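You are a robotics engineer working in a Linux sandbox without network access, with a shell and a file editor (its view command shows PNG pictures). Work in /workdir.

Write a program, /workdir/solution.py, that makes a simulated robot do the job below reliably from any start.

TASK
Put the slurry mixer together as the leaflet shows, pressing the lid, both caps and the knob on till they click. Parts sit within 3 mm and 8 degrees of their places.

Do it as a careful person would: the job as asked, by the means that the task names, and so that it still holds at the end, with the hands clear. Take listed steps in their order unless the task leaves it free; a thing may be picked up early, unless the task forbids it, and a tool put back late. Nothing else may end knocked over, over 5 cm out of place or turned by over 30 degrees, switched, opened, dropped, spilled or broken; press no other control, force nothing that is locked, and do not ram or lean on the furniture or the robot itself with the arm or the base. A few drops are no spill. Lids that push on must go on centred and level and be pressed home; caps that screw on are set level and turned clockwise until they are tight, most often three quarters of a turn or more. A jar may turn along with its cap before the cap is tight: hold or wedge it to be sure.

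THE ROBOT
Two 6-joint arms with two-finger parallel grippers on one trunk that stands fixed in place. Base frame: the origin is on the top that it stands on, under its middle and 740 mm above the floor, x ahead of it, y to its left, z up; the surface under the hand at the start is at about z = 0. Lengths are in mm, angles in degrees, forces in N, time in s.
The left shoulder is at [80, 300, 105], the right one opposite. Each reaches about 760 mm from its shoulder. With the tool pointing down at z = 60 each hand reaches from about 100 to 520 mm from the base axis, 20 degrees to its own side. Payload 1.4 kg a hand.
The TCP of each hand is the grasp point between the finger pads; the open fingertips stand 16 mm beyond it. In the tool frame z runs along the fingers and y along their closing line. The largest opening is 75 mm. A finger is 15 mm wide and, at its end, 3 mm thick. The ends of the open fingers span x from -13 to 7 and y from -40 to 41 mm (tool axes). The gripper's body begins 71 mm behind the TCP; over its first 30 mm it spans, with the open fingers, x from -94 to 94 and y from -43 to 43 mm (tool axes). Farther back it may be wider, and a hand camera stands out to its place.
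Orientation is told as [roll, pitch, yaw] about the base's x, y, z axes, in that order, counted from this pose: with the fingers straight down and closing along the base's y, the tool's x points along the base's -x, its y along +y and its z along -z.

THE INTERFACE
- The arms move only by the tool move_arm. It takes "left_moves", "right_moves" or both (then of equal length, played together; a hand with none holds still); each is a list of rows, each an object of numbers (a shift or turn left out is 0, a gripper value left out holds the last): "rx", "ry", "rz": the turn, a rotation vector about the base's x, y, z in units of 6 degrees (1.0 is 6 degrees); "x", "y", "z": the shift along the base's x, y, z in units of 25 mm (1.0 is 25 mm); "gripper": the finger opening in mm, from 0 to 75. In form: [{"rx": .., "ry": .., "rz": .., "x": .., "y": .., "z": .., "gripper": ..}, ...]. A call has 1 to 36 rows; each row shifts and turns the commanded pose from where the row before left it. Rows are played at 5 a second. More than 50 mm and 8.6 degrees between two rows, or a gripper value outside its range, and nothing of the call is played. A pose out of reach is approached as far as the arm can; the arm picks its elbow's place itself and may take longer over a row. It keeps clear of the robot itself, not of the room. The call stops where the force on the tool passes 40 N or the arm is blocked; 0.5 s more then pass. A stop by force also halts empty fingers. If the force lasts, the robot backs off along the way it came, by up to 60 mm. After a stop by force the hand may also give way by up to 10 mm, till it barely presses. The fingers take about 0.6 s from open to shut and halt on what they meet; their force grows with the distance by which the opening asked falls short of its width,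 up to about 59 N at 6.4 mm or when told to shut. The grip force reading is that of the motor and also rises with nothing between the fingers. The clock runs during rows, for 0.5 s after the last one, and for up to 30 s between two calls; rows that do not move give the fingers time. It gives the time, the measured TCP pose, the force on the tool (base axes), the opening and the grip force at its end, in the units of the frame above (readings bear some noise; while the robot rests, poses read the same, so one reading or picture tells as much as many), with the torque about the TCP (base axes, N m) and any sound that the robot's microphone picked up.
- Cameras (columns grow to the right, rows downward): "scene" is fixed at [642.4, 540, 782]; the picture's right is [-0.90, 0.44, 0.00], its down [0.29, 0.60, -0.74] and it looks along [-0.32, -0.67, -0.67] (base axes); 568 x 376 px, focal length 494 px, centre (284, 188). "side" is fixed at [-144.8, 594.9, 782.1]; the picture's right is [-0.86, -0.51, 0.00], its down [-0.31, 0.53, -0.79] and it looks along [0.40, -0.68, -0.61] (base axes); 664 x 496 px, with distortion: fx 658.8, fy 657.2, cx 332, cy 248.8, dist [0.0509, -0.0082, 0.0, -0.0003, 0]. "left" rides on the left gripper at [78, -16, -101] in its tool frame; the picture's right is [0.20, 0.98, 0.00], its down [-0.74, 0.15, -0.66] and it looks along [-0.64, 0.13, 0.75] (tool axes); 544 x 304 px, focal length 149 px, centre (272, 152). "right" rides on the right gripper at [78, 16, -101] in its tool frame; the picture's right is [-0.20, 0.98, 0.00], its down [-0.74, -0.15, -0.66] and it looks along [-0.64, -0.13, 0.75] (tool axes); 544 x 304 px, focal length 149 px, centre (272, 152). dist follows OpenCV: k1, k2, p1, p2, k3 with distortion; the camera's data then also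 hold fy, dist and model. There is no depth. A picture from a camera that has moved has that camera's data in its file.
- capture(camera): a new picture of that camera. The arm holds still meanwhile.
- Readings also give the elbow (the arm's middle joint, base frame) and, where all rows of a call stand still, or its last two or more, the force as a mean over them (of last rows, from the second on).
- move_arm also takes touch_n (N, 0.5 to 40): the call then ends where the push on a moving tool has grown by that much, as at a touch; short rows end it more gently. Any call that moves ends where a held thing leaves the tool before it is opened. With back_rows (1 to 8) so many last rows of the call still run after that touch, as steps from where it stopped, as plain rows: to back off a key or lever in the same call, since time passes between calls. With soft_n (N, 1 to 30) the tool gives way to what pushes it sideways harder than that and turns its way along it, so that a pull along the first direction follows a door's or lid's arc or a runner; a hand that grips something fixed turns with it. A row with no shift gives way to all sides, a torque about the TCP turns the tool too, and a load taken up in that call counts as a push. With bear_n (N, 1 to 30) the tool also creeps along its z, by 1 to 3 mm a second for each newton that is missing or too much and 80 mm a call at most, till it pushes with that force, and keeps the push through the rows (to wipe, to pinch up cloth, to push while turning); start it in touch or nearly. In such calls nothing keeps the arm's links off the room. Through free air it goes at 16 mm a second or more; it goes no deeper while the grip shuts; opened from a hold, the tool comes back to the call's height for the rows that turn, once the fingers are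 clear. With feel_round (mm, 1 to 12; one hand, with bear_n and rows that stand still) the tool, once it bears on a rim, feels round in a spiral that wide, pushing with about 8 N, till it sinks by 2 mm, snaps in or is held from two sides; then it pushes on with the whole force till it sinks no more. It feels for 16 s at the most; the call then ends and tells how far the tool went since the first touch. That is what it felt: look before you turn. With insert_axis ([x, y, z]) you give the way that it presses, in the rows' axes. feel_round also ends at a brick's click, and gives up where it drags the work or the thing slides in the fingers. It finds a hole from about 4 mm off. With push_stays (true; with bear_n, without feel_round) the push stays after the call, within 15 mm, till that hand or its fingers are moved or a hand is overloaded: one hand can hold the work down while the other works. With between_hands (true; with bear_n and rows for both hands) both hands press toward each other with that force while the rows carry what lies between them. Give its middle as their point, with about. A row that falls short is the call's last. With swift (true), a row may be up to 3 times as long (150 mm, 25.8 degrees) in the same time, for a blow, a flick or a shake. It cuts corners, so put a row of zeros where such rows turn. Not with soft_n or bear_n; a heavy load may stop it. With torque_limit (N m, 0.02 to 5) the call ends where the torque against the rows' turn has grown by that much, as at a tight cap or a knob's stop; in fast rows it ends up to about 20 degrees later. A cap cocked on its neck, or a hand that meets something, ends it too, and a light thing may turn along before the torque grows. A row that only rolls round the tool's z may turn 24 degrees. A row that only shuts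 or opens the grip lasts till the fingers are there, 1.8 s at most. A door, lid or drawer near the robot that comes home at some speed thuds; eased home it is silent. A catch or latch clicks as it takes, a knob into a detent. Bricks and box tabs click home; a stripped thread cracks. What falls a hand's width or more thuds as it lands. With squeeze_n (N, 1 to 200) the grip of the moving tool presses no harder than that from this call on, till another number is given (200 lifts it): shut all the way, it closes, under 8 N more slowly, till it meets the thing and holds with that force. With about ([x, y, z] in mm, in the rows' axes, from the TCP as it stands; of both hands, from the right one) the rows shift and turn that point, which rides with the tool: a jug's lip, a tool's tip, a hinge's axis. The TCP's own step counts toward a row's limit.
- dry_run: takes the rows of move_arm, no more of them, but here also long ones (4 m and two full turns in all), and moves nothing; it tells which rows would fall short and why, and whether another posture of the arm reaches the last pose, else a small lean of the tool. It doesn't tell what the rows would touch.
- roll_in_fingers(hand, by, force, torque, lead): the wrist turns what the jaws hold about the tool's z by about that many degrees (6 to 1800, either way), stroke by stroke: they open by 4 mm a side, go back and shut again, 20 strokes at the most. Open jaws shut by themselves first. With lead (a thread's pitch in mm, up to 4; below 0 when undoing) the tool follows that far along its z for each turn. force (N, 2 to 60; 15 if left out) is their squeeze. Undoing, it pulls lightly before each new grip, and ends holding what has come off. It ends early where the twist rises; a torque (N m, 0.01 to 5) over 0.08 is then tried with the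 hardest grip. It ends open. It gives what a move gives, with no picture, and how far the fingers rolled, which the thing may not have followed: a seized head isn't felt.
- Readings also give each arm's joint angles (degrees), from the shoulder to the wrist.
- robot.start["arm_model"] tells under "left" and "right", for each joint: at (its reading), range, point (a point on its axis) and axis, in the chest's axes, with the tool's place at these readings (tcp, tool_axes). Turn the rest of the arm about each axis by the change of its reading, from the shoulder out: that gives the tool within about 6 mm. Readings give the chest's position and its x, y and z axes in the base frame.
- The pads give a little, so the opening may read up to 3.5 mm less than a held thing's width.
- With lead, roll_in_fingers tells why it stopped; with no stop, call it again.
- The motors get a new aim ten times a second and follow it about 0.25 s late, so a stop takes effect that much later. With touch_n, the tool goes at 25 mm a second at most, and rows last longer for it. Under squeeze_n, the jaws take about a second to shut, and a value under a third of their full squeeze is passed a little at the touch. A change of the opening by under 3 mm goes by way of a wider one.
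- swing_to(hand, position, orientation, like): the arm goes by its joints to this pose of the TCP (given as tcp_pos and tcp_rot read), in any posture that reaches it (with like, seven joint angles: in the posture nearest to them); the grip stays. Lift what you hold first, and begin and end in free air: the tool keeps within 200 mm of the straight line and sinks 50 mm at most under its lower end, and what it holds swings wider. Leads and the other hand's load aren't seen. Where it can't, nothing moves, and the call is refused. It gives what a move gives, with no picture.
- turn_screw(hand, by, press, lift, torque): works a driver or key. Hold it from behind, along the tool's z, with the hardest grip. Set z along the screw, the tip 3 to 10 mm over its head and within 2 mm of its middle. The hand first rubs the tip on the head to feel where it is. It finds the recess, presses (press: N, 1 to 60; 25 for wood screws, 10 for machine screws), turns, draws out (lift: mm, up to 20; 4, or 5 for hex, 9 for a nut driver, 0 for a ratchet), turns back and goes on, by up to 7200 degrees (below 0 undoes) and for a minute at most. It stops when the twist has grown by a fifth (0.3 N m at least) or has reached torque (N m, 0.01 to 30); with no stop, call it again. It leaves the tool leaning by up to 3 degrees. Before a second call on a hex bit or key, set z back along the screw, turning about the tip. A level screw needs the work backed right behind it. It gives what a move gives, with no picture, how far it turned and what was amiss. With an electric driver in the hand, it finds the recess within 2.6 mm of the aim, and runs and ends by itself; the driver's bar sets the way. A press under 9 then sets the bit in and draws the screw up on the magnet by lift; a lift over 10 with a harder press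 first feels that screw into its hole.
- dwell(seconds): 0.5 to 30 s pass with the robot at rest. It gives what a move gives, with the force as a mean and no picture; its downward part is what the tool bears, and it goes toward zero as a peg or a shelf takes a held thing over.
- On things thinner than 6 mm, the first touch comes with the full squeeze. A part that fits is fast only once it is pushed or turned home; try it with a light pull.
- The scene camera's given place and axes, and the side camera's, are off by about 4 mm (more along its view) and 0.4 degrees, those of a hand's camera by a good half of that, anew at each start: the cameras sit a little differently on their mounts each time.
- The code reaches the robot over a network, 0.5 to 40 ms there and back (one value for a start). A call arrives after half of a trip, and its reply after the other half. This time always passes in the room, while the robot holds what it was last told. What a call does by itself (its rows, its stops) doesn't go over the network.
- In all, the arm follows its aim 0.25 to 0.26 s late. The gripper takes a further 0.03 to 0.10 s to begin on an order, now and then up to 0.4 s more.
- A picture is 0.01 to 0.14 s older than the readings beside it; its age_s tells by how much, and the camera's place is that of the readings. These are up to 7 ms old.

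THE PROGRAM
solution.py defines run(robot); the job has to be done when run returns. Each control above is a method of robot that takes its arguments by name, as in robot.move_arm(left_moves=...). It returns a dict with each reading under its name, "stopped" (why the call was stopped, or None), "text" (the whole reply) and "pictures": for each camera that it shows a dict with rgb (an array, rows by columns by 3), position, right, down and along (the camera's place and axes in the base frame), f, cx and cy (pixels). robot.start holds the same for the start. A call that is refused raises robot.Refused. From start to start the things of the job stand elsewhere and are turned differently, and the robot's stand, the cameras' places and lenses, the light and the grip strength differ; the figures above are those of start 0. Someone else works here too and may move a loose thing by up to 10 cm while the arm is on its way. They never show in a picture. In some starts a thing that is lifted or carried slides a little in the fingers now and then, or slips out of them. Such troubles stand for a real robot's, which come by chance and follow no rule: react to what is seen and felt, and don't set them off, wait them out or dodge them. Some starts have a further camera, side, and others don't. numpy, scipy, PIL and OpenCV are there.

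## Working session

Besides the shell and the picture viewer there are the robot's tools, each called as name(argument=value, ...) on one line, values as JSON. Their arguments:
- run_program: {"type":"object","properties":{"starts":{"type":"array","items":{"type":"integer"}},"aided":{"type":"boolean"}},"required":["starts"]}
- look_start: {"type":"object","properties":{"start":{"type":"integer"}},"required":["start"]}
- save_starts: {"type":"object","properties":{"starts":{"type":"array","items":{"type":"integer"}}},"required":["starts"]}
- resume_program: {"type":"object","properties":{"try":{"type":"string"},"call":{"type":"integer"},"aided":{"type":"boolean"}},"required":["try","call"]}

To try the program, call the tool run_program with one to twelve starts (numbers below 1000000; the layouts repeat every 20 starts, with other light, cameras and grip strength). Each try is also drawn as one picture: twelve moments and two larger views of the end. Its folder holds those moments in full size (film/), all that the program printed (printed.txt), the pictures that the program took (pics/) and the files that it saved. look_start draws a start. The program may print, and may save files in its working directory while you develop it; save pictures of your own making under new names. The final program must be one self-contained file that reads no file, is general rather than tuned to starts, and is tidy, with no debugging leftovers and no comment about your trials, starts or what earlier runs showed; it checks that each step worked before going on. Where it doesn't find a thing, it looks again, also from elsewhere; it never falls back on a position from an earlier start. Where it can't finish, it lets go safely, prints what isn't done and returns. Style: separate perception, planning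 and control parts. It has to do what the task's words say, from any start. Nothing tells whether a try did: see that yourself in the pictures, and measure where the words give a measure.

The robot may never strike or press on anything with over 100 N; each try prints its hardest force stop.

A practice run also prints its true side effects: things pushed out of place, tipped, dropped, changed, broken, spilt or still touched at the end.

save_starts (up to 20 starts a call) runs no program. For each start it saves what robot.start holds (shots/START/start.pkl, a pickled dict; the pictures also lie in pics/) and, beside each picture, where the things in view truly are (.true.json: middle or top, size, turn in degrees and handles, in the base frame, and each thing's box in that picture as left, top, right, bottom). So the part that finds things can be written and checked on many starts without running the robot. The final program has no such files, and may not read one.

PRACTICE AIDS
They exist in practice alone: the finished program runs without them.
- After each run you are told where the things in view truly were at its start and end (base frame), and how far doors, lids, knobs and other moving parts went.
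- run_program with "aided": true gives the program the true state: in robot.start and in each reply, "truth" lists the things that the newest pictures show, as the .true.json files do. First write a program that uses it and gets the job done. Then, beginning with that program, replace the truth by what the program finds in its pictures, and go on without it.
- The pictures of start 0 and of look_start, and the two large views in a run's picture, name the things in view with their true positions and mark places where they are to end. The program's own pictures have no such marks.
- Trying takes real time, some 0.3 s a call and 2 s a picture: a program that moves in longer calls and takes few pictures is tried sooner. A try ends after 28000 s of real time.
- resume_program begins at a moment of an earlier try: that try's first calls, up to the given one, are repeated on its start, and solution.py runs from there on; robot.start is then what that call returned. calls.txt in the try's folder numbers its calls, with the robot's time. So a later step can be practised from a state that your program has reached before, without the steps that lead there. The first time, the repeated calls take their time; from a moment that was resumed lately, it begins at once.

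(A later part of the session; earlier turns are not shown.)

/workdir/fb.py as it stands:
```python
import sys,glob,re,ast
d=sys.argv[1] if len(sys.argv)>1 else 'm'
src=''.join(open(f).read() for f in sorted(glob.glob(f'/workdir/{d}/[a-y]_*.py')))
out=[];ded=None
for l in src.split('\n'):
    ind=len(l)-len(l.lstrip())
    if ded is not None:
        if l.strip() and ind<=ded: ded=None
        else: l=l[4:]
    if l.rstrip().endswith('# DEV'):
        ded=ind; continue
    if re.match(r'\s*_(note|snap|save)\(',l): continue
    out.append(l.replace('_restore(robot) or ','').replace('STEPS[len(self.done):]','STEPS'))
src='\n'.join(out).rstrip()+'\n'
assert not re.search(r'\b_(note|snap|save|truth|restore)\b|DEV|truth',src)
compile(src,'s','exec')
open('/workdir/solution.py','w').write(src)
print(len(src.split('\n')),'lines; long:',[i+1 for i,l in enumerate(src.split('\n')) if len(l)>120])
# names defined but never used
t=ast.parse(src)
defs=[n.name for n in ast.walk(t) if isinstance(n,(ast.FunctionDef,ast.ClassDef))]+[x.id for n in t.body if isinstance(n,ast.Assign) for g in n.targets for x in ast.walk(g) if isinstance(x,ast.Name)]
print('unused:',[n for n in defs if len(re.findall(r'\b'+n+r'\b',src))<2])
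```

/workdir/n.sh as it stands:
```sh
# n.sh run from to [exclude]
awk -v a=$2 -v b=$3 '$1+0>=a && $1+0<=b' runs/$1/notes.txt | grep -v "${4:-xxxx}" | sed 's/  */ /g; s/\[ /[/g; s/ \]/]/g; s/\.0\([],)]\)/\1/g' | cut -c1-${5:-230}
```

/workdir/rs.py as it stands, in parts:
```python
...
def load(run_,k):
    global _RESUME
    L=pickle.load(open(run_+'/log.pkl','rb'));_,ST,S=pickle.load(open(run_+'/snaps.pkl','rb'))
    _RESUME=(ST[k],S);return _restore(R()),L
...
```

run_program(starts=[140,141,142,143,144,145,146,147,148,149,150,151], aided=true)

```text
start 140: the program ran to its end; ended at 1034 s after 432 calls; force stops 0; side effects: none; picture: runs/032_start140/film.png
truly, at the start (base frame, mm): mixer jug middle [241.0, -196.0, 55.0], turned -107.0 degrees; square shaft middle [465.0, 19.0, 81.0], turned -84.0 degrees; wire beater middle [136.0, -25.0, 15.0], turned -157.0 degrees; beater spacer middle [467.0, 116.0, 6.0], turned 41.0 degrees; wire beater middle [367.0, 26.0, 15.0], turned -46.0 degrees; shaft bush middle [455.0, -137.0, 12.0], turned 134.0 degrees; mixer crank middle [376.0, -103.0, 12.0], turned 79.0 degrees; mixer lid middle [398.0, -235.0, 13.0], turned -73.0 degrees; shaft cap middle [497.0, -213.0, 8.0], turned -129.0 degrees; crank knob middle [235.0, -33.0, 14.0], turned -84.0 degrees; spout cap middle [491.0, -321.0, 8.0], turned 17.0 degrees; broccoli crown middle [386.0, 279.0, 29.0], turned -146.0 degrees; broccoli crown middle [386.0, 207.0, 29.0], turned -99.0 degrees; pineapple chunk middle [312.0, 279.0, 18.0], turned -177.0 degrees; pineapple chunk middle [313.0, 206.0, 18.0], turned -130.0 degrees; vegetable board middle [314.0, 207.0, 5.0], turned -90.0 degrees
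truly, at the end (base frame, mm): mixer jug middle [241.0, -196.0, 55.0], turned -107.0 degrees; square shaft middle [247.0, -176.0, 83.0], turned -18.0 degrees; wire beater middle [247.0, -176.0, 43.0], turned 164.0 degrees; wire beater middle [247.0, -176.0, 85.0], turned -107.0 degrees; shaft bush middle [247.0, -176.0, 126.0], turned 169.0 degrees; mixer crank middle [241.0, -194.0, 150.0], turned -108.0 degrees; mixer lid middle [247.0, -177.0, 115.0], turned -107.0 degrees; shaft cap middle [247.0, -176.0, 158.0], turned -110.0 degrees; crank knob middle [233.0, -216.0, 160.0], turned -115.0 degrees; spout cap middle [214.0, -167.0, 123.0], turned 37.0 degrees; pineapple chunk middle [312.0, 279.0, 18.0], turned -177.0 degrees; broccoli crown middle [386.0, 279.0, 29.0], turned -146.0 degrees; mushroom cap middle [242.0, 279.0, 21.0], turned 121.0 degrees; pineapple chunk middle [313.0, 206.0, 18.0], turned -130.0 degrees; broccoli crown middle [386.0, 207.0, 29.0], turned -99.0 degrees; mushroom cap middle [242.0, 207.0, 21.0], turned 168.0 degrees
The mixer is put together.

start 141: the program ran to its end; ended at 1067 s after 437 calls; force stops 0; side effects: none; picture: runs/032_start141/film.png
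truly, at the start (base frame, mm): mixer jug middle [356.0, -135.0, 55.0], turned -90.0 degrees; square shaft middle [468.0, -10.0, 81.0], turned -95.0 degrees; wire beater middle [184.0, -87.0, 15.0], turned -106.0 degrees; beater spacer middle [306.0, -251.0, 6.0], turned 53.0 degrees; wire beater middle [288.0, 13.0, 15.0], turned -94.0 degrees; shaft bush middle [482.0, -225.0, 12.0], turned -23.0 degrees; mixer crank middle [409.0, -288.0, 12.0], turned -150.0 degrees; mixer lid middle [206.0, -257.0, 13.0], turned -116.0 degrees; shaft cap middle [120.0, 48.0, 8.0], turned -12.0 degrees; crank knob middle [377.0, -15.0, 14.0], turned 129.0 degrees; spout cap middle [438.0, -97.0, 8.0], turned -129.0 degrees; broccoli crown middle [386.0, 279.0, 29.0], turned -146.0 degrees; broccoli crown middle [386.0, 207.0, 29.0], turned -99.0 degrees; pineapple chunk middle [312.0, 279.0, 18.0], turned -177.0 degrees; pineapple chunk middle [313.0, 206.0, 18.0], turned -130.0 degrees; vegetable board middle [314.0, 207.0, 5.0], turned -90.0 degrees
truly, at the end (base frame, mm): mixer jug middle [356.0, -135.0, 55.0], turned -90.0 degrees; square shaft middle [356.0, -115.0, 83.0], turned -89.0 degrees; wire beater middle [355.0, -114.0, 85.0], turned -88.0 degrees; beater spacer middle [355.0, -115.0, 65.0], turned 90.0 degrees; wire beater middle [356.0, -114.0, 43.0], turned -89.0 degrees; shaft bush middle [356.0, -115.0, 126.0], turned 0.0 degrees; mixer crank middle [356.0, -134.0, 150.0], turned -90.0 degrees; mixer lid middle [356.0, -115.0, 115.0], turned -90.0 degrees; shaft cap middle [356.0, -114.0, 158.0], turned -56.0 degrees; crank knob middle [356.0, -157.0, 160.0], turned 175.0 degrees; spout cap middle [322.0, -115.0, 123.0], turned -114.0 degrees; pineapple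 chunk middle [312.0, 279.0, 18.0], turned -177.0 degrees; broccoli crown middle [386.0, 279.0, 29.0], turned -146.0 degrees; mushroom cap middle [242.0, 279.0, 21.0], turned 121.0 degrees; broccoli crown middle [386.0, 207.0, 29.0], turned -99.0 degrees; mushroom cap middle [242.0, 207.0, 21.0], turned 168.0 degrees
The mixer is put together.

start 142: the program ran to its end; ended at 1148 s after 480 calls; force stops 0; side effects: none; picture: runs/032_start142/film.png
truly, at the start (base frame, mm): mixer jug middle [439.0, -149.0, 55.0], turned 114.0 degrees; square shaft middle [471.0, -11.0, 81.0], turned -67.0 degrees; wire beater middle [191.0, -73.0, 15.0], turned -79.0 degrees; beater spacer middle [125.0, -242.0, 6.0], turned 92.0 degrees; wire beater middle [364.0, 13.0, 15.0], turned -58.0 degrees; shaft bush middle [311.0, -111.0, 12.0], turned -148.0 degrees; mixer crank middle [311.0, -290.0, 12.0], turned -89.0 degrees; mixer lid middle [435.0, -316.0, 13.0], turned 112.0 degrees; shaft cap middle [248.0, -147.0, 8.0], turned -37.0 degrees; crank knob middle [168.0, -225.0, 14.0], turned 119.0 degrees; spout cap middle [266.0, 42.0, 8.0], turned -59.0 degrees; broccoli crown middle [386.0, 279.0, 29.0], turned -146.0 degrees; broccoli crown middle [386.0, 207.0, 29.0], turned -99.0 degrees; pineapple chunk middle [312.0, 279.0, 18.0], turned -177.0 degrees; pineapple chunk middle [313.0, 206.0, 18.0], turned -130.0 degrees; vegetable board middle [314.0, 207.0, 5.0], turned -90.0 degrees
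truly, at the end (base frame, mm): mixer jug middle [440.0, -149.0, 55.0], turned 114.0 degrees; square shaft middle [448.0, -166.0, 83.0], turned -65.0 degrees; wire beater middle [448.0, -167.0, 44.0], turned -64.0 degrees; beater spacer middle [448.0, -166.0, 65.0], turned 26.0 degrees; wire beater middle [448.0, -166.0, 86.0], turned -154.0 degrees; shaft bush middle [448.0, -167.0, 126.0], turned -155.0 degrees; mixer crank middle [441.0, -147.0, 150.0], turned 114.0 degrees; mixer lid middle [448.0, -167.0, 115.0], turned 115.0 degrees; shaft cap middle [449.0, -166.0, 158.0], turned -57.0 degrees; crank knob middle [431.0, -127.0, 159.0], turned 141.0 degrees; spout cap middle [479.0, -153.0, 123.0], turned -102.0 degrees; pineapple chunk middle [312.0, 279.0, 18.0], turned -177.0 degrees; broccoli crown middle [386.0, 279.0, 29.0], turned -146.0 degrees; mushroom cap middle [242.0, 279.0, 21.0], turned 121.0 degrees; pineapple chunk middle [313.0, 206.0, 18.0], turned -130.0 degrees; broccoli crown middle [386.0, 207.0, 29.0], turned -99.0 degrees
The mixer is put together.

start 143: the program ran to its end; ended at 1018 s after 430 calls; force stops 0; side effects: none; picture: runs/032_start143/film.png
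truly, at the start (base frame, mm): mixer jug middle [360.0, -135.0, 55.0], turned -90.0 degrees; square shaft middle [479.0, -51.0, 81.0], turned -89.0 degrees; wire beater middle [205.0, -5.0, 15.0], turned -66.0 degrees; beater spacer middle [196.0, -137.0, 6.0], turned 168.0 degrees; wire beater middle [378.0, 33.0, 15.0], turned -77.0 degrees; shaft bush middle [167.0, -236.0, 12.0], turned -55.0 degrees; mixer crank middle [261.0, -121.0, 12.0], turned -163.0 degrees; mixer lid middle [348.0, -284.0, 13.0], turned -7.0 degrees; shaft cap middle [484.0, -202.0, 8.0], turned 123.0 degrees; crank knob middle [85.0, -134.0, 14.0], turned -43.0 degrees; spout cap middle [219.0, -222.0, 8.0], turned -74.0 degrees; broccoli crown middle [386.0, 279.0, 29.0], turned -146.0 degrees; broccoli crown middle [386.0, 207.0, 29.0], turned -99.0 degrees; pineapple chunk middle [312.0, 279.0, 18.0], turned -177.0 degrees; pineapple chunk middle [313.0, 206.0, 18.0], turned -130.0 degrees; vegetable board middle [314.0, 207.0, 5.0], turned -90.0 degrees
truly, at the end (base frame, mm): mixer jug middle [360.0, -135.0, 55.0], turned -90.0 degrees; square shaft middle [361.0, -115.0, 83.0], turned -89.0 degrees; wire beater middle [361.0, -115.0, 86.0], turned -87.0 degrees; beater spacer middle [360.0, -115.0, 65.0], turned -179.0 degrees; wire beater middle [361.0, -115.0, 44.0], turned -91.0 degrees; shaft bush middle [361.0, -115.0, 126.0], turned 0.0 degrees; mixer crank middle [361.0, -135.0, 150.0], turned -90.0 degrees; mixer lid middle [360.0, -115.0, 115.0], turned -90.0 degrees; shaft cap middle [361.0, -116.0, 158.0], turned 140.0 degrees; crank knob middle [361.0, -158.0, 159.0], turned -67.0 degrees; spout cap middle [326.0, -115.0, 123.0], turned -37.0 degrees; pineapple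 chunk middle [312.0, 279.0, 18.0], turned -177.0 degrees; broccoli crown middle [386.0, 279.0, 29.0], turned -146.0 degrees; mushroom cap middle [242.0, 279.0, 21.0], turned 121.0 degrees; pineapple chunk middle [313.0, 206.0, 18.0], turned -130.0 degrees; broccoli crown middle [386.0, 207.0, 29.0], turned -99.0 degrees
The mixer is put together.

start 144: the program ran to its end; ended at 1219 s after 483 calls; force stops 0; side effects: none; picture: runs/032_start144/film.png
truly, at the start (base frame, mm): mixer jug middle [445.0, -138.0, 55.0], turned -100.0 degrees; square shaft middle [416.0, 8.0, 81.0], turned -79.0 degrees; wire beater middle [126.0, -144.0, 15.0], turned 165.0 degrees; beater spacer middle [256.0, -145.0, 6.0], turned 0.0 degrees; wire beater middle [326.0, 39.0, 15.0], turned -6.0 degrees; shaft bush middle [270.0, -45.0, 12.0], turned -85.0 degrees; mixer crank middle [233.0, -262.0, 12.0], turned 109.0 degrees; mixer lid middle [346.0, -287.0, 13.0], turned -99.0 degrees; shaft cap middle [135.0, -240.0, 8.0], turned 41.0 degrees; crank knob middle [330.0, -123.0, 14.0], turned 34.0 degrees; spout cap middle [491.0, -326.0, 8.0], turned 77.0 degrees; broccoli crown middle [386.0, 279.0, 29.0], turned -146.0 degrees; broccoli crown middle [386.0, 207.0, 29.0], turned -99.0 degrees; pineapple chunk middle [312.0, 279.0, 18.0], turned -177.0 degrees; pineapple chunk middle [313.0, 206.0, 18.0], turned -130.0 degrees; vegetable board middle [314.0, 207.0, 5.0], turned -90.0 degrees
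truly, at the end (base frame, mm): mixer jug middle [445.0, -138.0, 55.0], turned -100.0 degrees; square shaft middle [448.0, -118.0, 83.0], turned -99.0 degrees; wire beater middle [448.0, -117.0, 86.0], turned 82.0 degrees; beater spacer middle [448.0, -117.0, 65.0], turned -9.0 degrees; wire beater middle [448.0, -118.0, 44.0], turned -9.0 degrees; shaft bush middle [449.0, -118.0, 126.0], turned -99.0 degrees; mixer crank middle [444.0, -138.0, 150.0], turned -100.0 degrees; mixer lid middle [449.0, -118.0, 115.0], turned -100.0 degrees; shaft cap middle [448.0, -118.0, 158.0], turned -34.0 degrees; crank knob middle [440.0, -160.0, 160.0], turned 22.0 degrees; spout cap middle [416.0, -112.0, 123.0], turned 104.0 degrees; pineapple chunk middle [312.0, 279.0, 18.0], turned -177.0 degrees; broccoli crown middle [386.0, 279.0, 29.0], turned -146.0 degrees; mushroom cap middle [242.0, 279.0, 21.0], turned 121.0 degrees; pineapple chunk middle [313.0, 206.0, 18.0], turned -130.0 degrees; broccoli crown middle [386.0, 207.0, 29.0], turned -99.0 degrees
Setback with the shaft: the jug is not where it was
The mixer is put together.

start 145: the program ran to its end; ended at 1004 s after 416 calls; force stops 0; side effects: none; picture: runs/032_start145/film.png
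truly, at the start (base frame, mm): mixer jug middle [357.0, -224.0, 55.0], turned -94.0 degrees; square shaft middle [473.0, -46.0, 81.0], turned -98.0 degrees; wire beater middle [155.0, -130.0, 15.0], turned -25.0 degrees; beater spacer middle [483.0, -160.0, 6.0], turned -63.0 degrees; wire beater middle [285.0, -73.0, 15.0], turned -29.0 degrees; shaft bush middle [121.0, -448.0, 12.0], turned 140.0 degrees; mixer crank middle [191.0, -380.0, 12.0], turned -10.0 degrees; mixer lid middle [395.0, -384.0, 13.0], turned 169.0 degrees; shaft cap middle [307.0, -322.0, 8.0], turned -89.0 degrees; crank knob middle [381.0, -104.0, 14.0], turned 13.0 degrees; spout cap middle [265.0, -290.0, 8.0], turned 45.0 degrees; skewer rack middle [361.0, 345.0, 94.0], turned -90.0 degrees; broccoli crown middle [386.0, 179.0, 29.0], turned -146.0 degrees; pineapple chunk middle [312.0, 179.0, 18.0], turned -177.0 degrees; steel skewer middle [411.0, 483.0, 90.0], turned -90.0 degrees; broccoli crown middle [386.0, 107.0, 29.0], turned -99.0 degrees
truly, at the end (base frame, mm): mixer jug middle [357.0, -224.0, 55.0], turned -94.0 degrees; square shaft middle [359.0, -204.0, 83.0], turned -93.0 degrees; wire beater middle [359.0, -204.0, 43.0], turned -98.0 degrees; beater spacer middle [359.0, -204.0, 65.0], turned -3.0 degrees; wire beater middle [359.0, -204.0, 85.0], turned 2.0 degrees; shaft bush middle [359.0, -204.0, 126.0], turned -92.0 degrees; mixer crank middle [358.0, -224.0, 150.0], turned -94.0 degrees; mixer lid middle [358.0, -205.0, 115.0], turned -95.0 degrees; shaft cap middle [359.0, -204.0, 158.0], turned -80.0 degrees; crank knob middle [356.0, -246.0, 160.0], turned 29.0 degrees; spout cap middle [325.0, -202.0, 123.0], turned 71.0 degrees; skewer rack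 middle [361.0, 345.0, 94.0], turned -90.0 degrees; pineapple chunk middle [312.0, 179.0, 18.0], turned -177.0 degrees; broccoli crown middle [386.0, 179.0, 29.0], turned -146.0 degrees; rack knob middle [226.0, 428.0, 11.0], turned 90.0 degrees; pineapple chunk middle [313.0, 106.0, 18.0], turned -130.0 degrees
The mixer is put together.

start 146: the program ran to its end; ended at 1072 s after 450 calls; force stops 0; side effects: none; picture: runs/032_start146/film.png
truly, at the start (base frame, mm): mixer jug middle [372.0, -133.0, 55.0], turned -88.0 degrees; square shaft middle [471.0, 53.0, 81.0], turned -80.0 degrees; wire beater middle [251.0, -42.0, 15.0], turned -14.0 degrees; beater spacer middle [470.0, -105.0, 6.0], turned -144.0 degrees; wire beater middle [367.0, 26.0, 15.0], turned -166.0 degrees; shaft bush middle [290.0, -194.0, 12.0], turned -69.0 degrees; mixer crank middle [168.0, -223.0, 12.0], turned 48.0 degrees; mixer lid middle [450.0, -284.0, 13.0], turned -178.0 degrees; shaft cap middle [291.0, -236.0, 8.0], turned -170.0 degrees; crank knob middle [364.0, -306.0, 14.0], turned 34.0 degrees; spout cap middle [246.0, 49.0, 8.0], turned 28.0 degrees; broccoli crown middle [386.0, 279.0, 29.0], turned -146.0 degrees; broccoli crown middle [386.0, 207.0, 29.0], turned -99.0 degrees; pineapple chunk middle [312.0, 279.0, 18.0], turned -177.0 degrees; pineapple chunk middle [313.0, 206.0, 18.0], turned -130.0 degrees; vegetable board middle [314.0, 207.0, 5.0], turned -90.0 degrees
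truly, at the end (base frame, mm): mixer jug middle [372.0, -133.0, 55.0], turned -88.0 degrees; square shaft middle [371.0, -113.0, 83.0], turned -89.0 degrees; wire beater middle [372.0, -113.0, 44.0], turned 2.0 degrees; beater spacer middle [371.0, -112.0, 65.0], turned 2.0 degrees; wire beater middle [371.0, -112.0, 86.0], turned -176.0 degrees; shaft bush middle [371.0, -113.0, 126.0], turned -88.0 degrees; mixer crank middle [373.0, -133.0, 150.0], turned -88.0 degrees; mixer lid middle [371.0, -113.0, 115.0], turned -89.0 degrees; shaft cap middle [372.0, -113.0, 158.0], turned -162.0 degrees; crank knob middle [373.0, -155.0, 160.0], turned 61.0 degrees; spout cap middle [337.0, -113.0, 123.0], turned -1.0 degrees; pineapple chunk middle [312.0, 279.0, 18.0], turned -177.0 degrees; broccoli crown middle [386.0, 279.0, 29.0], turned -146.0 degrees; mushroom cap middle [242.0, 279.0, 21.0], turned 121.0 degrees; pineapple chunk middle [313.0, 206.0, 18.0], turned -130.0 degrees; broccoli crown middle [386.0, 207.0, 29.0], turned -99.0 degrees
The mixer is put together.

start 147: the program ran to its end; ended at 1478 s after 586 calls; force stops 0; side effects: none; picture: runs/032_start147/film.png
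truly, at the start (base frame, mm): mixer jug middle [348.0, -127.0, 55.0], turned -160.0 degrees; square shaft middle [461.0, -2.0, 81.0], turned -67.0 degrees; wire beater middle [187.0, 29.0, 15.0], turned 172.0 degrees; beater spacer middle [205.0, -310.0, 6.0], turned 176.0 degrees; wire beater middle [324.0, 19.0, 15.0], turned 61.0 degrees; shaft bush middle [154.0, -318.0, 12.0], turned 97.0 degrees; mixer crank middle [146.0, -69.0, 12.0], turned 56.0 degrees; mixer lid middle [326.0, -287.0, 13.0], turned -132.0 degrees; shaft cap middle [214.0, -94.0, 8.0], turned -87.0 degrees; crank knob middle [181.0, -144.0, 14.0], turned -143.0 degrees; spout cap middle [80.0, -181.0, 8.0], turned 8.0 degrees; broccoli crown middle [386.0, 279.0, 29.0], turned -146.0 degrees; broccoli crown middle [386.0, 207.0, 29.0], turned -99.0 degrees; pineapple chunk middle [312.0, 279.0, 18.0], turned -177.0 degrees; pineapple chunk middle [313.0, 206.0, 18.0], turned -130.0 degrees; vegetable board middle [314.0, 207.0, 5.0], turned -90.0 degrees
truly, at the end (base frame, mm): mixer jug middle [348.0, -127.0, 55.0], turned -160.0 degrees; square shaft middle [367.0, -120.0, 83.0], turned -69.0 degrees; wire beater middle [367.0, -119.0, 85.0], turned -158.0 degrees; beater spacer middle [367.0, -120.0, 65.0], turned -68.0 degrees; wire beater middle [367.0, -119.0, 43.0], turned 112.0 degrees; shaft bush middle [366.0, -120.0, 126.0], turned -158.0 degrees; mixer crank middle [349.0, -126.0, 150.0], turned -160.0 degrees; mixer lid middle [366.0, -120.0, 115.0], turned -159.0 degrees; shaft cap middle [367.0, -119.0, 158.0], turned -110.0 degrees; crank knob middle [327.0, -133.0, 160.0], turned -147.0 degrees; spout cap middle [354.0, -88.0, 123.0], turned 102.0 degrees; pineapple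 chunk middle [312.0, 279.0, 18.0], turned -177.0 degrees; broccoli crown middle [386.0, 279.0, 29.0], turned -146.0 degrees; mushroom cap middle [242.0, 279.0, 21.0], turned 121.0 degrees; pineapple chunk middle [313.0, 206.0, 18.0], turned -130.0 degrees; broccoli crown middle [386.0, 207.0, 29.0], turned -99.0 degrees
Setback with the shaft: stopped in row 14 (right hand): the held thing left the tool; the commanded pose is now the measured one
Setback with the beater: it is not where it was
The mixer is put together.

start 148: the program ran to its end; ended at 1034 s after 424 calls; force stops 0; side effects: none; picture: runs/032_start148/film.png
truly, at the start (base frame, mm): mixer jug middle [373.0, -123.0, 55.0], turned 75.0 degrees; square shaft middle [467.0, 46.0, 81.0], turned -90.0 degrees; wire beater middle [120.0, 3.0, 15.0], turned 97.0 degrees; beater spacer middle [399.0, 31.0, 6.0], turned -78.0 degrees; wire beater middle [130.0, -106.0, 15.0], turned -17.0 degrees; shaft bush middle [273.0, -140.0, 12.0], turned -56.0 degrees; mixer crank middle [125.0, -196.0, 12.0], turned 40.0 degrees; mixer lid middle [343.0, -288.0, 13.0], turned 95.0 degrees; shaft cap middle [214.0, -136.0, 8.0], turned 180.0 degrees; crank knob middle [239.0, 48.0, 14.0], turned -177.0 degrees; spout cap middle [233.0, -235.0, 8.0], turned -179.0 degrees; broccoli crown middle [386.0, 279.0, 29.0], turned -146.0 degrees; broccoli crown middle [386.0, 207.0, 29.0], turned -99.0 degrees; pineapple chunk middle [312.0, 279.0, 18.0], turned -177.0 degrees; pineapple chunk middle [313.0, 206.0, 18.0], turned -130.0 degrees; vegetable board middle [314.0, 207.0, 5.0], turned -90.0 degrees
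truly, at the end (base frame, mm): mixer jug middle [374.0, -122.0, 55.0], turned 74.0 degrees; square shaft middle [368.0, -141.0, 83.0], turned -106.0 degrees; wire beater middle [368.0, -141.0, 44.0], turned 74.0 degrees; beater spacer middle [369.0, -141.0, 65.0], turned -104.0 degrees; wire beater middle [369.0, -142.0, 86.0], turned -17.0 degrees; shaft bush middle [368.0, -141.0, 126.0], turned -16.0 degrees; mixer crank middle [374.0, -121.0, 150.0], turned 74.0 degrees; mixer lid middle [368.0, -141.0, 115.0], turned 74.0 degrees; shaft cap middle [368.0, -141.0, 158.0], turned 164.0 degrees; crank knob middle [380.0, -99.0, 159.0], turned 151.0 degrees; spout cap middle [401.0, -151.0, 123.0], turned -179.0 degrees; pineapple chunk middle [312.0, 279.0, 18.0], turned -177.0 degrees; broccoli crown middle [386.0, 279.0, 29.0], turned -146.0 degrees; mushroom cap middle [242.0, 279.0, 21.0], turned 121.0 degrees; pineapple chunk middle [313.0, 206.0, 18.0], turned -130.0 degrees; broccoli crown middle [386.0, 207.0, 29.0], turned -99.0 degrees
The mixer is put together.

start 149: the program ran to its end; ended at 1360 s after 567 calls; force stops 0; side effects: none; picture: runs/032_start149/film.png
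truly, at the start (base frame, mm): mixer jug middle [334.0, -122.0, 55.0], turned -92.0 degrees; square shaft middle [466.0, 0.0, 81.0], turned -90.0 degrees; wire beater middle [242.0, 41.0, 15.0], turned -101.0 degrees; beater spacer middle [258.0, -162.0, 6.0], turned -22.0 degrees; wire beater middle [368.0, 31.0, 15.0], turned -66.0 degrees; shaft bush middle [194.0, -311.0, 12.0], turned -42.0 degrees; mixer crank middle [436.0, -140.0, 12.0], turned 55.0 degrees; mixer lid middle [387.0, -300.0, 13.0], turned 43.0 degrees; shaft cap middle [141.0, -47.0, 8.0], turned 113.0 degrees; crank knob middle [176.0, -97.0, 14.0], turned 123.0 degrees; spout cap middle [125.0, -213.0, 8.0], turned 95.0 degrees; broccoli crown middle [386.0, 279.0, 29.0], turned -146.0 degrees; broccoli crown middle [386.0, 207.0, 29.0], turned -99.0 degrees; pineapple chunk middle [312.0, 279.0, 18.0], turned -177.0 degrees; pineapple chunk middle [313.0, 206.0, 18.0], turned -130.0 degrees; vegetable board middle [314.0, 207.0, 5.0], turned -90.0 degrees
truly, at the end (base frame, mm): mixer jug middle [334.0, -122.0, 55.0], turned -92.0 degrees; square shaft middle [335.0, -102.0, 83.0], turned -89.0 degrees; wire beater middle [334.0, -102.0, 43.0], turned -89.0 degrees; beater spacer middle [335.0, -102.0, 65.0], turned 0.0 degrees; wire beater middle [335.0, -101.0, 85.0], turned 0.0 degrees; shaft bush middle [335.0, -102.0, 126.0], turned 88.0 degrees; mixer crank middle [335.0, -121.0, 150.0], turned -91.0 degrees; mixer lid middle [335.0, -102.0, 115.0], turned -91.0 degrees; shaft cap middle [335.0, -102.0, 158.0], turned 84.0 degrees; crank knob middle [334.0, -144.0, 160.0], turned 89.0 degrees; spout cap middle [301.0, -102.0, 123.0], turned -128.0 degrees; pineapple chunk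 middle [312.0, 279.0, 18.0], turned -177.0 degrees; broccoli crown middle [386.0, 279.0, 29.0], turned -146.0 degrees; mushroom cap middle [242.0, 279.0, 21.0], turned 121.0 degrees; pineapple chunk middle [313.0, 206.0, 18.0], turned -130.0 degrees; broccoli crown middle [386.0, 207.0, 29.0], turned -99.0 degrees
Setback with the shaft: the jug is not where it was
Setback with the lid: stopped in row 11 (right hand): the held thing left the tool; the commanded pose is now the measured one
Setback with the lid: stopped in row 9 (right hand): the arm was blocked; the commanded pose is now the measured one
The mixer is put together.

start 150: the program ran to its end; ended at 1015 s after 445 calls; force stops 0; side effects: none; picture: runs/032_start150/film.png
truly, at the start (base frame, mm): mixer jug middle [301.0, -112.0, 55.0], turned -87.0 degrees; square shaft middle [451.0, -9.0, 81.0], turned -70.0 degrees; wire beater middle [110.0, -101.0, 15.0], turned -13.0 degrees; beater spacer middle [388.0, -174.0, 6.0], turned 179.0 degrees; wire beater middle [264.0, 25.0, 15.0], turned 114.0 degrees; shaft bush middle [185.0, -131.0, 12.0], turned 177.0 degrees; mixer crank middle [280.0, -300.0, 12.0], turned 128.0 degrees; mixer lid middle [395.0, -291.0, 13.0], turned -114.0 degrees; shaft cap middle [196.0, -175.0, 8.0], turned 12.0 degrees; crank knob middle [212.0, -231.0, 14.0], turned -120.0 degrees; spout cap middle [219.0, -59.0, 8.0], turned -36.0 degrees; broccoli crown middle [386.0, 279.0, 29.0], turned -146.0 degrees; broccoli crown middle [386.0, 207.0, 29.0], turned -99.0 degrees; pineapple chunk middle [312.0, 279.0, 18.0], turned -177.0 degrees; pineapple chunk middle [313.0, 206.0, 18.0], turned -130.0 degrees; vegetable board middle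 [314.0, 207.0, 5.0], turned -90.0 degrees
truly, at the end (base frame, mm): mixer jug middle [302.0, -112.0, 55.0], turned -87.0 degrees; square shaft middle [300.0, -92.0, 83.0], turned -87.0 degrees; wire beater middle [301.0, -93.0, 43.0], turned -87.0 degrees; beater spacer middle [300.0, -92.0, 65.0], turned -178.0 degrees; wire beater middle [300.0, -92.0, 85.0], turned 93.0 degrees; shaft bush middle [300.0, -92.0, 126.0], turned -172.0 degrees; mixer crank middle [301.0, -112.0, 150.0], turned -87.0 degrees; mixer lid middle [301.0, -92.0, 115.0], turned -87.0 degrees; shaft cap middle [300.0, -92.0, 158.0], turned 28.0 degrees; crank knob middle [302.0, -134.0, 160.0], turned -85.0 degrees; spout cap middle [267.0, -94.0, 123.0], turned -19.0 degrees; pineapple chunk middle [312.0, 279.0, 18.0], turned -177.0 degrees; broccoli crown middle [386.0, 279.0, 29.0], turned -146.0 degrees; mushroom cap middle [242.0, 279.0, 21.0], turned 121.0 degrees; pineapple chunk middle [313.0, 206.0, 18.0], turned -130.0 degrees; broccoli crown middle [386.0, 207.0, 29.0], turned -99.0 degrees
The mixer is put together.

start 151: the program ran to its end; ended at 1028 s after 419 calls; force stops 0; side effects: none; picture: runs/032_start151/film.png
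truly, at the start (base frame, mm): mixer jug middle [350.0, -106.0, 55.0], turned 9.0 degrees; square shaft middle [473.0, -27.0, 81.0], turned -102.0 degrees; wire beater middle [220.0, 37.0, 15.0], turned -92.0 degrees; beater spacer middle [458.0, -286.0, 6.0], turned -106.0 degrees; wire beater middle [373.0, 42.0, 15.0], turned -94.0 degrees; shaft bush middle [206.0, -309.0, 12.0], turned 108.0 degrees; mixer crank middle [210.0, -219.0, 12.0], turned -65.0 degrees; mixer lid middle [133.0, -86.0, 13.0], turned 67.0 degrees; shaft cap middle [112.0, -196.0, 8.0], turned 56.0 degrees; crank knob middle [296.0, -229.0, 14.0], turned 49.0 degrees; spout cap middle [158.0, -229.0, 8.0], turned 76.0 degrees; broccoli crown middle [386.0, 279.0, 29.0], turned -146.0 degrees; broccoli crown middle [386.0, 207.0, 29.0], turned -99.0 degrees; pineapple chunk middle [312.0, 279.0, 18.0], turned -177.0 degrees; pineapple chunk middle [313.0, 206.0, 18.0], turned -130.0 degrees; vegetable board middle [314.0, 207.0, 5.0], turned -90.0 degrees
truly, at the end (base frame, mm): mixer jug middle [350.0, -106.0, 55.0], turned 9.0 degrees; square shaft middle [331.0, -109.0, 83.0], turned -79.0 degrees; wire beater middle [331.0, -109.0, 86.0], turned -81.0 degrees; beater spacer middle [331.0, -110.0, 65.0], turned -78.0 degrees; wire beater middle [330.0, -109.0, 44.0], turned -78.0 degrees; shaft bush middle [331.0, -109.0, 126.0], turned -169.0 degrees; mixer crank middle [351.0, -106.0, 150.0], turned 10.0 degrees; mixer lid middle [331.0, -109.0, 115.0], turned 8.0 degrees; shaft cap middle [331.0, -110.0, 158.0], turned -61.0 degrees; crank knob middle [373.0, -101.0, 159.0], turned 59.0 degrees; spout cap middle [335.0, -143.0, 123.0], turned -20.0 degrees; pineapple chunk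 middle [312.0, 279.0, 18.0], turned -177.0 degrees; broccoli crown middle [386.0, 279.0, 29.0], turned -146.0 degrees; mushroom cap middle [242.0, 279.0, 21.0], turned 121.0 degrees; pineapple chunk middle [313.0, 206.0, 18.0], turned -130.0 degrees; broccoli crown middle [386.0, 207.0, 29.0], turned -99.0 degrees
The mixer is put together.
```

```bash
cd /workdir && X="drift\|watch\|confirm\|jugmatch\|settle\| hold \|find"; grep SETBACK runs/032_start147/notes.txt runs/032_start149/notes.txt | cut -c1-90; a=$(grep "left the tool" runs/032_start149/notes.txt | head -1| cut -d' ' -f1); sh n.sh 032_start149 $((a-10)) $((a+50)) "$X" 210 | head -40; echo; a=$(grep "left the tool" runs/032_start147/notes.txt | head -1| cut -d' ' -f1); sh n.sh 032_start147 $((a-6)) $((a+50)) "$X" 200 | head -14
```

```text
runs/032_start147/notes.txt:56 SETBACK stopped in row 14 (right hand): the held thing left
runs/032_start147/notes.txt:198 SETBACK it is not where it was
runs/032_start149/notes.txt:96 SETBACK the jug is not where it was
runs/032_start149/notes.txt:268 SETBACK stopped in row 11 (right hand): the held thing lef
runs/032_start149/notes.txt:338 SETBACK stopped in row 9 (right hand): the arm was blocked
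261 down [0.47 0.64 1.18 -0.24 -0.3 0.23]
263 down [0.58 -0.44 0.49 -0.05 -0.08 -0.33]
264 grip 27.80
268 TEXT stopped in row 11 (right hand): the held thing left the tool; the commanded pose is now the measured one
268 SETBACK stopped in row 11 (right hand): the held thing left the tool; the commanded pose is now the measured one
271 RESYNC right [1.07 0.67 -2.52 1.57 2.55 2.52] [-1. -21. 98. 68. 87. -3.]
299 grasp lid 34.61 True tilt 50 [-2. 1. 136. 16. 49. -52.] [41. -17. 129. 23. 105. 11.]
303 down [0.81 0.53 0.17 -0.05 0.06 -0.02]
305 down [0.42 0.49 0.86 -0.16 -0.18 0.11]
306 grip 27.80
318 lined [-2.76 -1.04 6.91] miss [-2.55 -0.9 -1.12 -0.32 0.34 -0.02]

50 down [1.26 2.22 1.19 0.12 0.1 0.51]
52 down [0.08 1.28 -3.63 0.09 0.43 0.29]
55 grip 7.40
56 TEXT stopped in row 14 (right hand): the held thing left the tool; the commanded pose is now the measured one
56 SETBACK stopped in row 14 (right hand): the held thing left the tool; the commanded pose is now the measured one
58 RESYNC right [0.03 0.62 -1.62 1.09 -0.02 0.05] [40. 29. 58. 58. 103. 20.]
80 RESYNC right [-0.19 -0.78 1.76 -1.15 -0.3 -0.08] [50. 29. 50. 71. 90. 60.]
89 grasp shaft 45.75 True tilt 40 [41. 22. 82. 37. 105. 22.] [34. -11. 118. 31. 97. 10.]
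93 down [0.97 1.51 0.47 0.17 0.03 0.29]
95 down [0.14 1.04 -2.28 -0.17 0.31 0.16]
98 grip 7.40
```

```bash
cd /workdir && sh n.sh 032_start149 318 375 "drift\|watch\|confirm\|jugmatch\|settle\|find" 170 | head -32; python3 - <<'E'
import pickle
for r,nm,rng in (('032_start149','mixer lid',[264,265,267,268,269,270,271,334,335,336,337,338,339,340]),('032_start147','square shaft',[55,56,57,58])):
    L=pickle.load(open(f'runs/{r}/log.pkl','rb'))
    for i in rng:
        n,k,o=L[i]
        if n=='move_arm': print(i,len(k.get('right_moves',[])),o.get('right_tcp_pos'),o.get('right_ft_force'),o.get('right_gripper_width'),[(t['centre'],t['yaw'],t['tilt']) for t in o.get('truth',[]) if t['name']==nm])
E
```

```text
318 lined [-2.76 -1.04 6.91] miss [-2.55 -0.9 -1.12 -0.32 0.34 -0.02]
323 lined [-0.64 0.37 2.67] miss [-0.64 0.6 -0.31 -0.23 -0.01 0.15]
324 in [-0.48 0.05 -20.34] [1, 0.5, -0.2]
326 seen [-0.32 -0.01 -19.94] [([335, -102, 151], -91, 0, [138, 164])]
329 lined [0.83 -0.2 7.85] miss [-0.31 -0.45 -0.06 -0.12 0.02 -0.15]
332 lined [0.28 -0.03 2.73] miss [0.31 0.02 -0.13 -0.16 0.03 -0.05]
333 in [-0.3 1.08 -6.5] [-2, -0.1, 3.4]
335 seen [-0.83 0.51 -6.25] [([336, -102, 116], -91, 0, [103, 130])]
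336 press 8 [-1.4, -0.5, 6.1] 0
337 press 14 [-1.3, 1.5, 13.2] 0
338 TEXT heard: snap stops so far: 1 stopped in row 9 (right hand): the arm was blocked; the commanded pose is now the measured one
338 SETBACK stopped in row 9 (right hand): the arm was blocked; the commanded pose is now the measured one
339 TEXT stops so far: 1
340 TEXT stops so far: 1
341 TEXT stops so far: 1
343 TEXT stops so far: 1
343 placed lid [([335, -102, 115], -91, 0, [102, 128])] [([334, -122, 55], -92, 0, [0, 110])]
343 SAVE 5 cpu 244
343 grasp spout cap 30.81 True tilt 10 [46. -36. 152. 58. 94. 22.] [37. 11. 90. 74. 96. 29.]
346 no way right [47. -28. 137. 64. 95. 23.]
346 grasp spout cap 30.27 True tilt -10 [35. -12. 143. 61. 87. 18.] [51. 5. 100. 76. 100. -107.]
348 TEXT stops so far: 1
348 RESYNC right [0.35 -1.16 -1.12 0.89 -0.59 1.54] [37. -7. 129. 72. 87. 19.]
349 TEXT stops so far: 1
351 TEXT stops so far: 1
351 down [-0.54 3.23 0.39 0.77 -0.06 -0.38]
352 TEXT stops so far: 1
353 TEXT stops so far: 1
355 TEXT stops so far: 1
355 down [-1.15 -0.43 -0.21 -0.07 0.31 0.13]
356 TEXT stops so far: 1
356 grip 19.80
264 4 [386.0, -304.2, 29.9] [-0.1, 0.0, 0.2] 27.8 [([386.0, -301.0, 13.0], -39.0, 0)]
265 16 [385.5, -303.2, 79.1] [0.2, -0.2, -1.0] 27.8 [([385.0, -301.0, 62.0], -39.0, 0)]
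268 24 [386.8, -188.6, 196.3] [0.9, -0.2, 2.0] 0.0 [([377.0, -219.0, 13.0], -54.0, 0)]
269 4 [387.2, -189.1, 195.8] [-0.8, 1.0, 2.5] 0.0 [([377.0, -219.0, 13.0], -54.0, 0)]
271 18 [312.5, -299.3, 243.7] [-0.9, -0.3, -1.0] 0.0 [([377.0, -219.0, 13.0], -54.0, 0)]
336 9 [334.1, -112.4, 124.6] [-1.4, -0.5, 6.1] 27.5 [([336.0, -102.0, 116.0], -91.0, 0)]
337 9 [333.0, -114.4, 122.9] [-1.3, 1.5, 13.2] 27.5 [([335.0, -102.0, 116.0], -91.0, 0)]
338 9 [333.7, -112.4, 124.5] [-2.2, -1.6, 1.6] 27.5 [([335.0, -102.0, 115.0], -91.0, 0)]
339 4 [333.6, -111.9, 124.3] [-0.9, -1.2, -0.8] 39.5 [([335.0, -102.0, 115.0], -91.0, 0)]
340 17 [332.4, -114.7, 178.1] [-1.0, 0.6, -1.0] 39.5 [([335.0, -102.0, 115.0], -91.0, 0)]
55 4 [450.4, 4.2, 139.8] [-0.6, -1.0, -0.8] 7.4 [([460.0, 0.0, 81.0], -76.0, 1)]
56 16 [450.0, 3.4, 190.3] [0.2, 1.1, 0.3] 0.0 [([459.0, -2.0, 81.0], -75.0, 0)]
57 4 [450.0, 3.4, 190.3] [1.3, 1.3, 1.1] 0.0 [([459.0, -2.0, 81.0], -75.0, 0)]
58 9 [449.6, 2.5, 194.6] [-4.9, -5.4, -4.6] 0.0 [([459.0, -2.0, 81.0], -75.0, 0)]
```

```bash
cd /workdir && ls -d runs/01[6-9]* runs/02[0-489]* runs/03* | wc -l; grep "left the tool\|not in the fingers" runs/*/printed.txt | sed 's/runs.//; s/.printed.txt:Setback with the//; s/; the comm.*//' | cut -c1-110; cat runs/02[1-489]*/printed.txt runs/03*/printed.txt | grep Setback | sed 's/row [0-9]*/row/' | cut -c1-100 | sort | uniq -c | sort -rn
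```

```text
92
018_start5 beater: stopped in row 13 (right hand): the held thing left the tool
019_start7 lid: stopped in row 10 (right hand): the held thing left the tool
022_start26 spacer: it is not in the fingers
022_start26 spacer: it is not in the fingers
024_start108 lid: stopped in row 9 (right hand): the held thing left the tool
024_start108 crank: stopped in row 9 (right hand): the held thing left the tool
025_start9 lid: stopped in row 9 (right hand): the held thing left the tool
026_start9 crank: stopped in row 10 (right hand): the held thing left the tool
027_start7 crank: stopped in row 12 (right hand): the held thing left the tool
032_start147 shaft: stopped in row 14 (right hand): the held thing left the tool
032_start149 lid: stopped in row 11 (right hand): the held thing left the tool
     23 Setback with the shaft: the jug is not where it was
     14 Setback with the shaft: there is no way to carry it
     11 Setback with the knob: there is no way back to it
      6 Setback with the shaft: TEST PUT BACK
      4 Setback with the shaft: there is no way to grasp it
      3 Setback with the lid: it is not where it was
      3 Setback with the knob: 76.9 is not a number from 0 to 75
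      2 Setback with the spacer: it is not in the fingers
      2 Setback with the shaft: the right arm finds no free way back
      2 Setback with the shaft: it has to be grasped another way
      2 Setback with the lid: stopped in row (right hand): the held thing left the tool; the commanded pose 
      1 Setback with the spout cap: something is in the hand's way
      1 Setback with the shaft: the right arm fell short
      1 Setback with the shaft: stopped in row (right hand): the held thing left the tool; the commanded pos
      1 Setback with the shaft: it does not go into its stand
      1 Setback with the lid: stopped in row (right hand): the arm was blocked; the commanded pose is now th
      1 Setback with the knob: it is not where it was
      1 Setback with the crank: stopped in row (right hand): the held thing left the tool; the commanded pos
      1 Setback with the bush: it is not where it was
      1 Setback with the bush: it does not go on
      1 Setback with the beater: the jug is not where it was
      1 Setback with the beater: it is not where it was
```

```bash
cd /workdir && python3 - <<'E'
import pickle
for r,nm in (('018_start5','wire beater'),('019_start7','mixer lid'),('025_start9','mixer lid'),('026_start9','mixer crank'),('027_start7','mixer crank'),('032_start147','square shaft'),('032_start149','mixer lid')):
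    L=pickle.load(open(f'runs/{r}/log.pkl','rb'))
    for i,(n,k,o) in enumerate(L):
        if 'left the tool' in (o.get('stopped') or ''):
            j=max(j for j in range(i) if L[j][0]=='move_arm' and L[j][1].get('squeeze_n'))
            print(r,i,'calls since grip',[L[x][0][:3] for x in range(j+1,i+1)],'dt %.1f'%(o['time']-L[j][2]['time']),'from',L[j][2]['right_tcp_pos'],'at',o['right_tcp_pos'],[(t['centre'],t['tilt']) for t in L[i+1][2].get('truth',[]) if t['name']==nm])
E
```

```text
018_start5 192 calls since grip ['mov'] dt 2.9 from [280.0, -78.3, 34.9] at [281.4, -77.9, 84.0] [([359.0, -204.0, 43.0], 0), ([284.0, -78.0, 15.0], 0)]
019_start7 251 calls since grip ['mov'] dt 2.4 from [321.8, -284.2, 36.5] at [323.1, -283.6, 75.6] [([326.0, -286.0, 13.0], 0)]
025_start9 239 calls since grip ['mov'] dt 2.1 from [387.5, -303.0, 29.2] at [388.3, -303.0, 65.9] [([390.0, -299.0, 13.0], 0)]
026_start9 473 calls since grip ['mov', 'cap', 'dry', 'mov'] dt 7.7 from [450.6, -129.6, 23.7] at [393.5, -227.8, 93.0] [([432.0, -119.0, 12.0], 0)]
027_start7 778 calls since grip ['mov'] dt 2.9 from [150.9, -41.6, 28.8] at [151.5, -42.4, 75.4] [([145.0, -63.0, 12.0], 0)]
032_start147 56 calls since grip ['mov'] dt 3.3 from [450.4, 4.2, 139.8] at [450.0, 3.4, 190.3] [([459.0, -2.0, 81.0], 0)]
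032_start149 268 calls since grip ['mov', 'cap', 'dry', 'mov'] dt 8.3 from [386.0, -304.2, 29.9] at [386.8, -188.6, 196.3] [([377.0, -219.0, 13.0], 0)]
```

```bash
cd /workdir && python3 fb.py && cp solution.py bak/sol_m8.py && rm -f runs/00*/log.pkl runs/01[0-7]*/log.pkl && python3 -m pyflakes solution.py 2>&1 | head; grep -n "#" solution.py | grep -iv "=====" | grep -i "start [0-9]\|trial\|run \|test\|debug"
```

```text
2103 lines; long: []
unused: []
python3.13: No module named pyflakes
354:# Cuts through a finger in the tool's frame: z, least x, greatest x, thickness.
```

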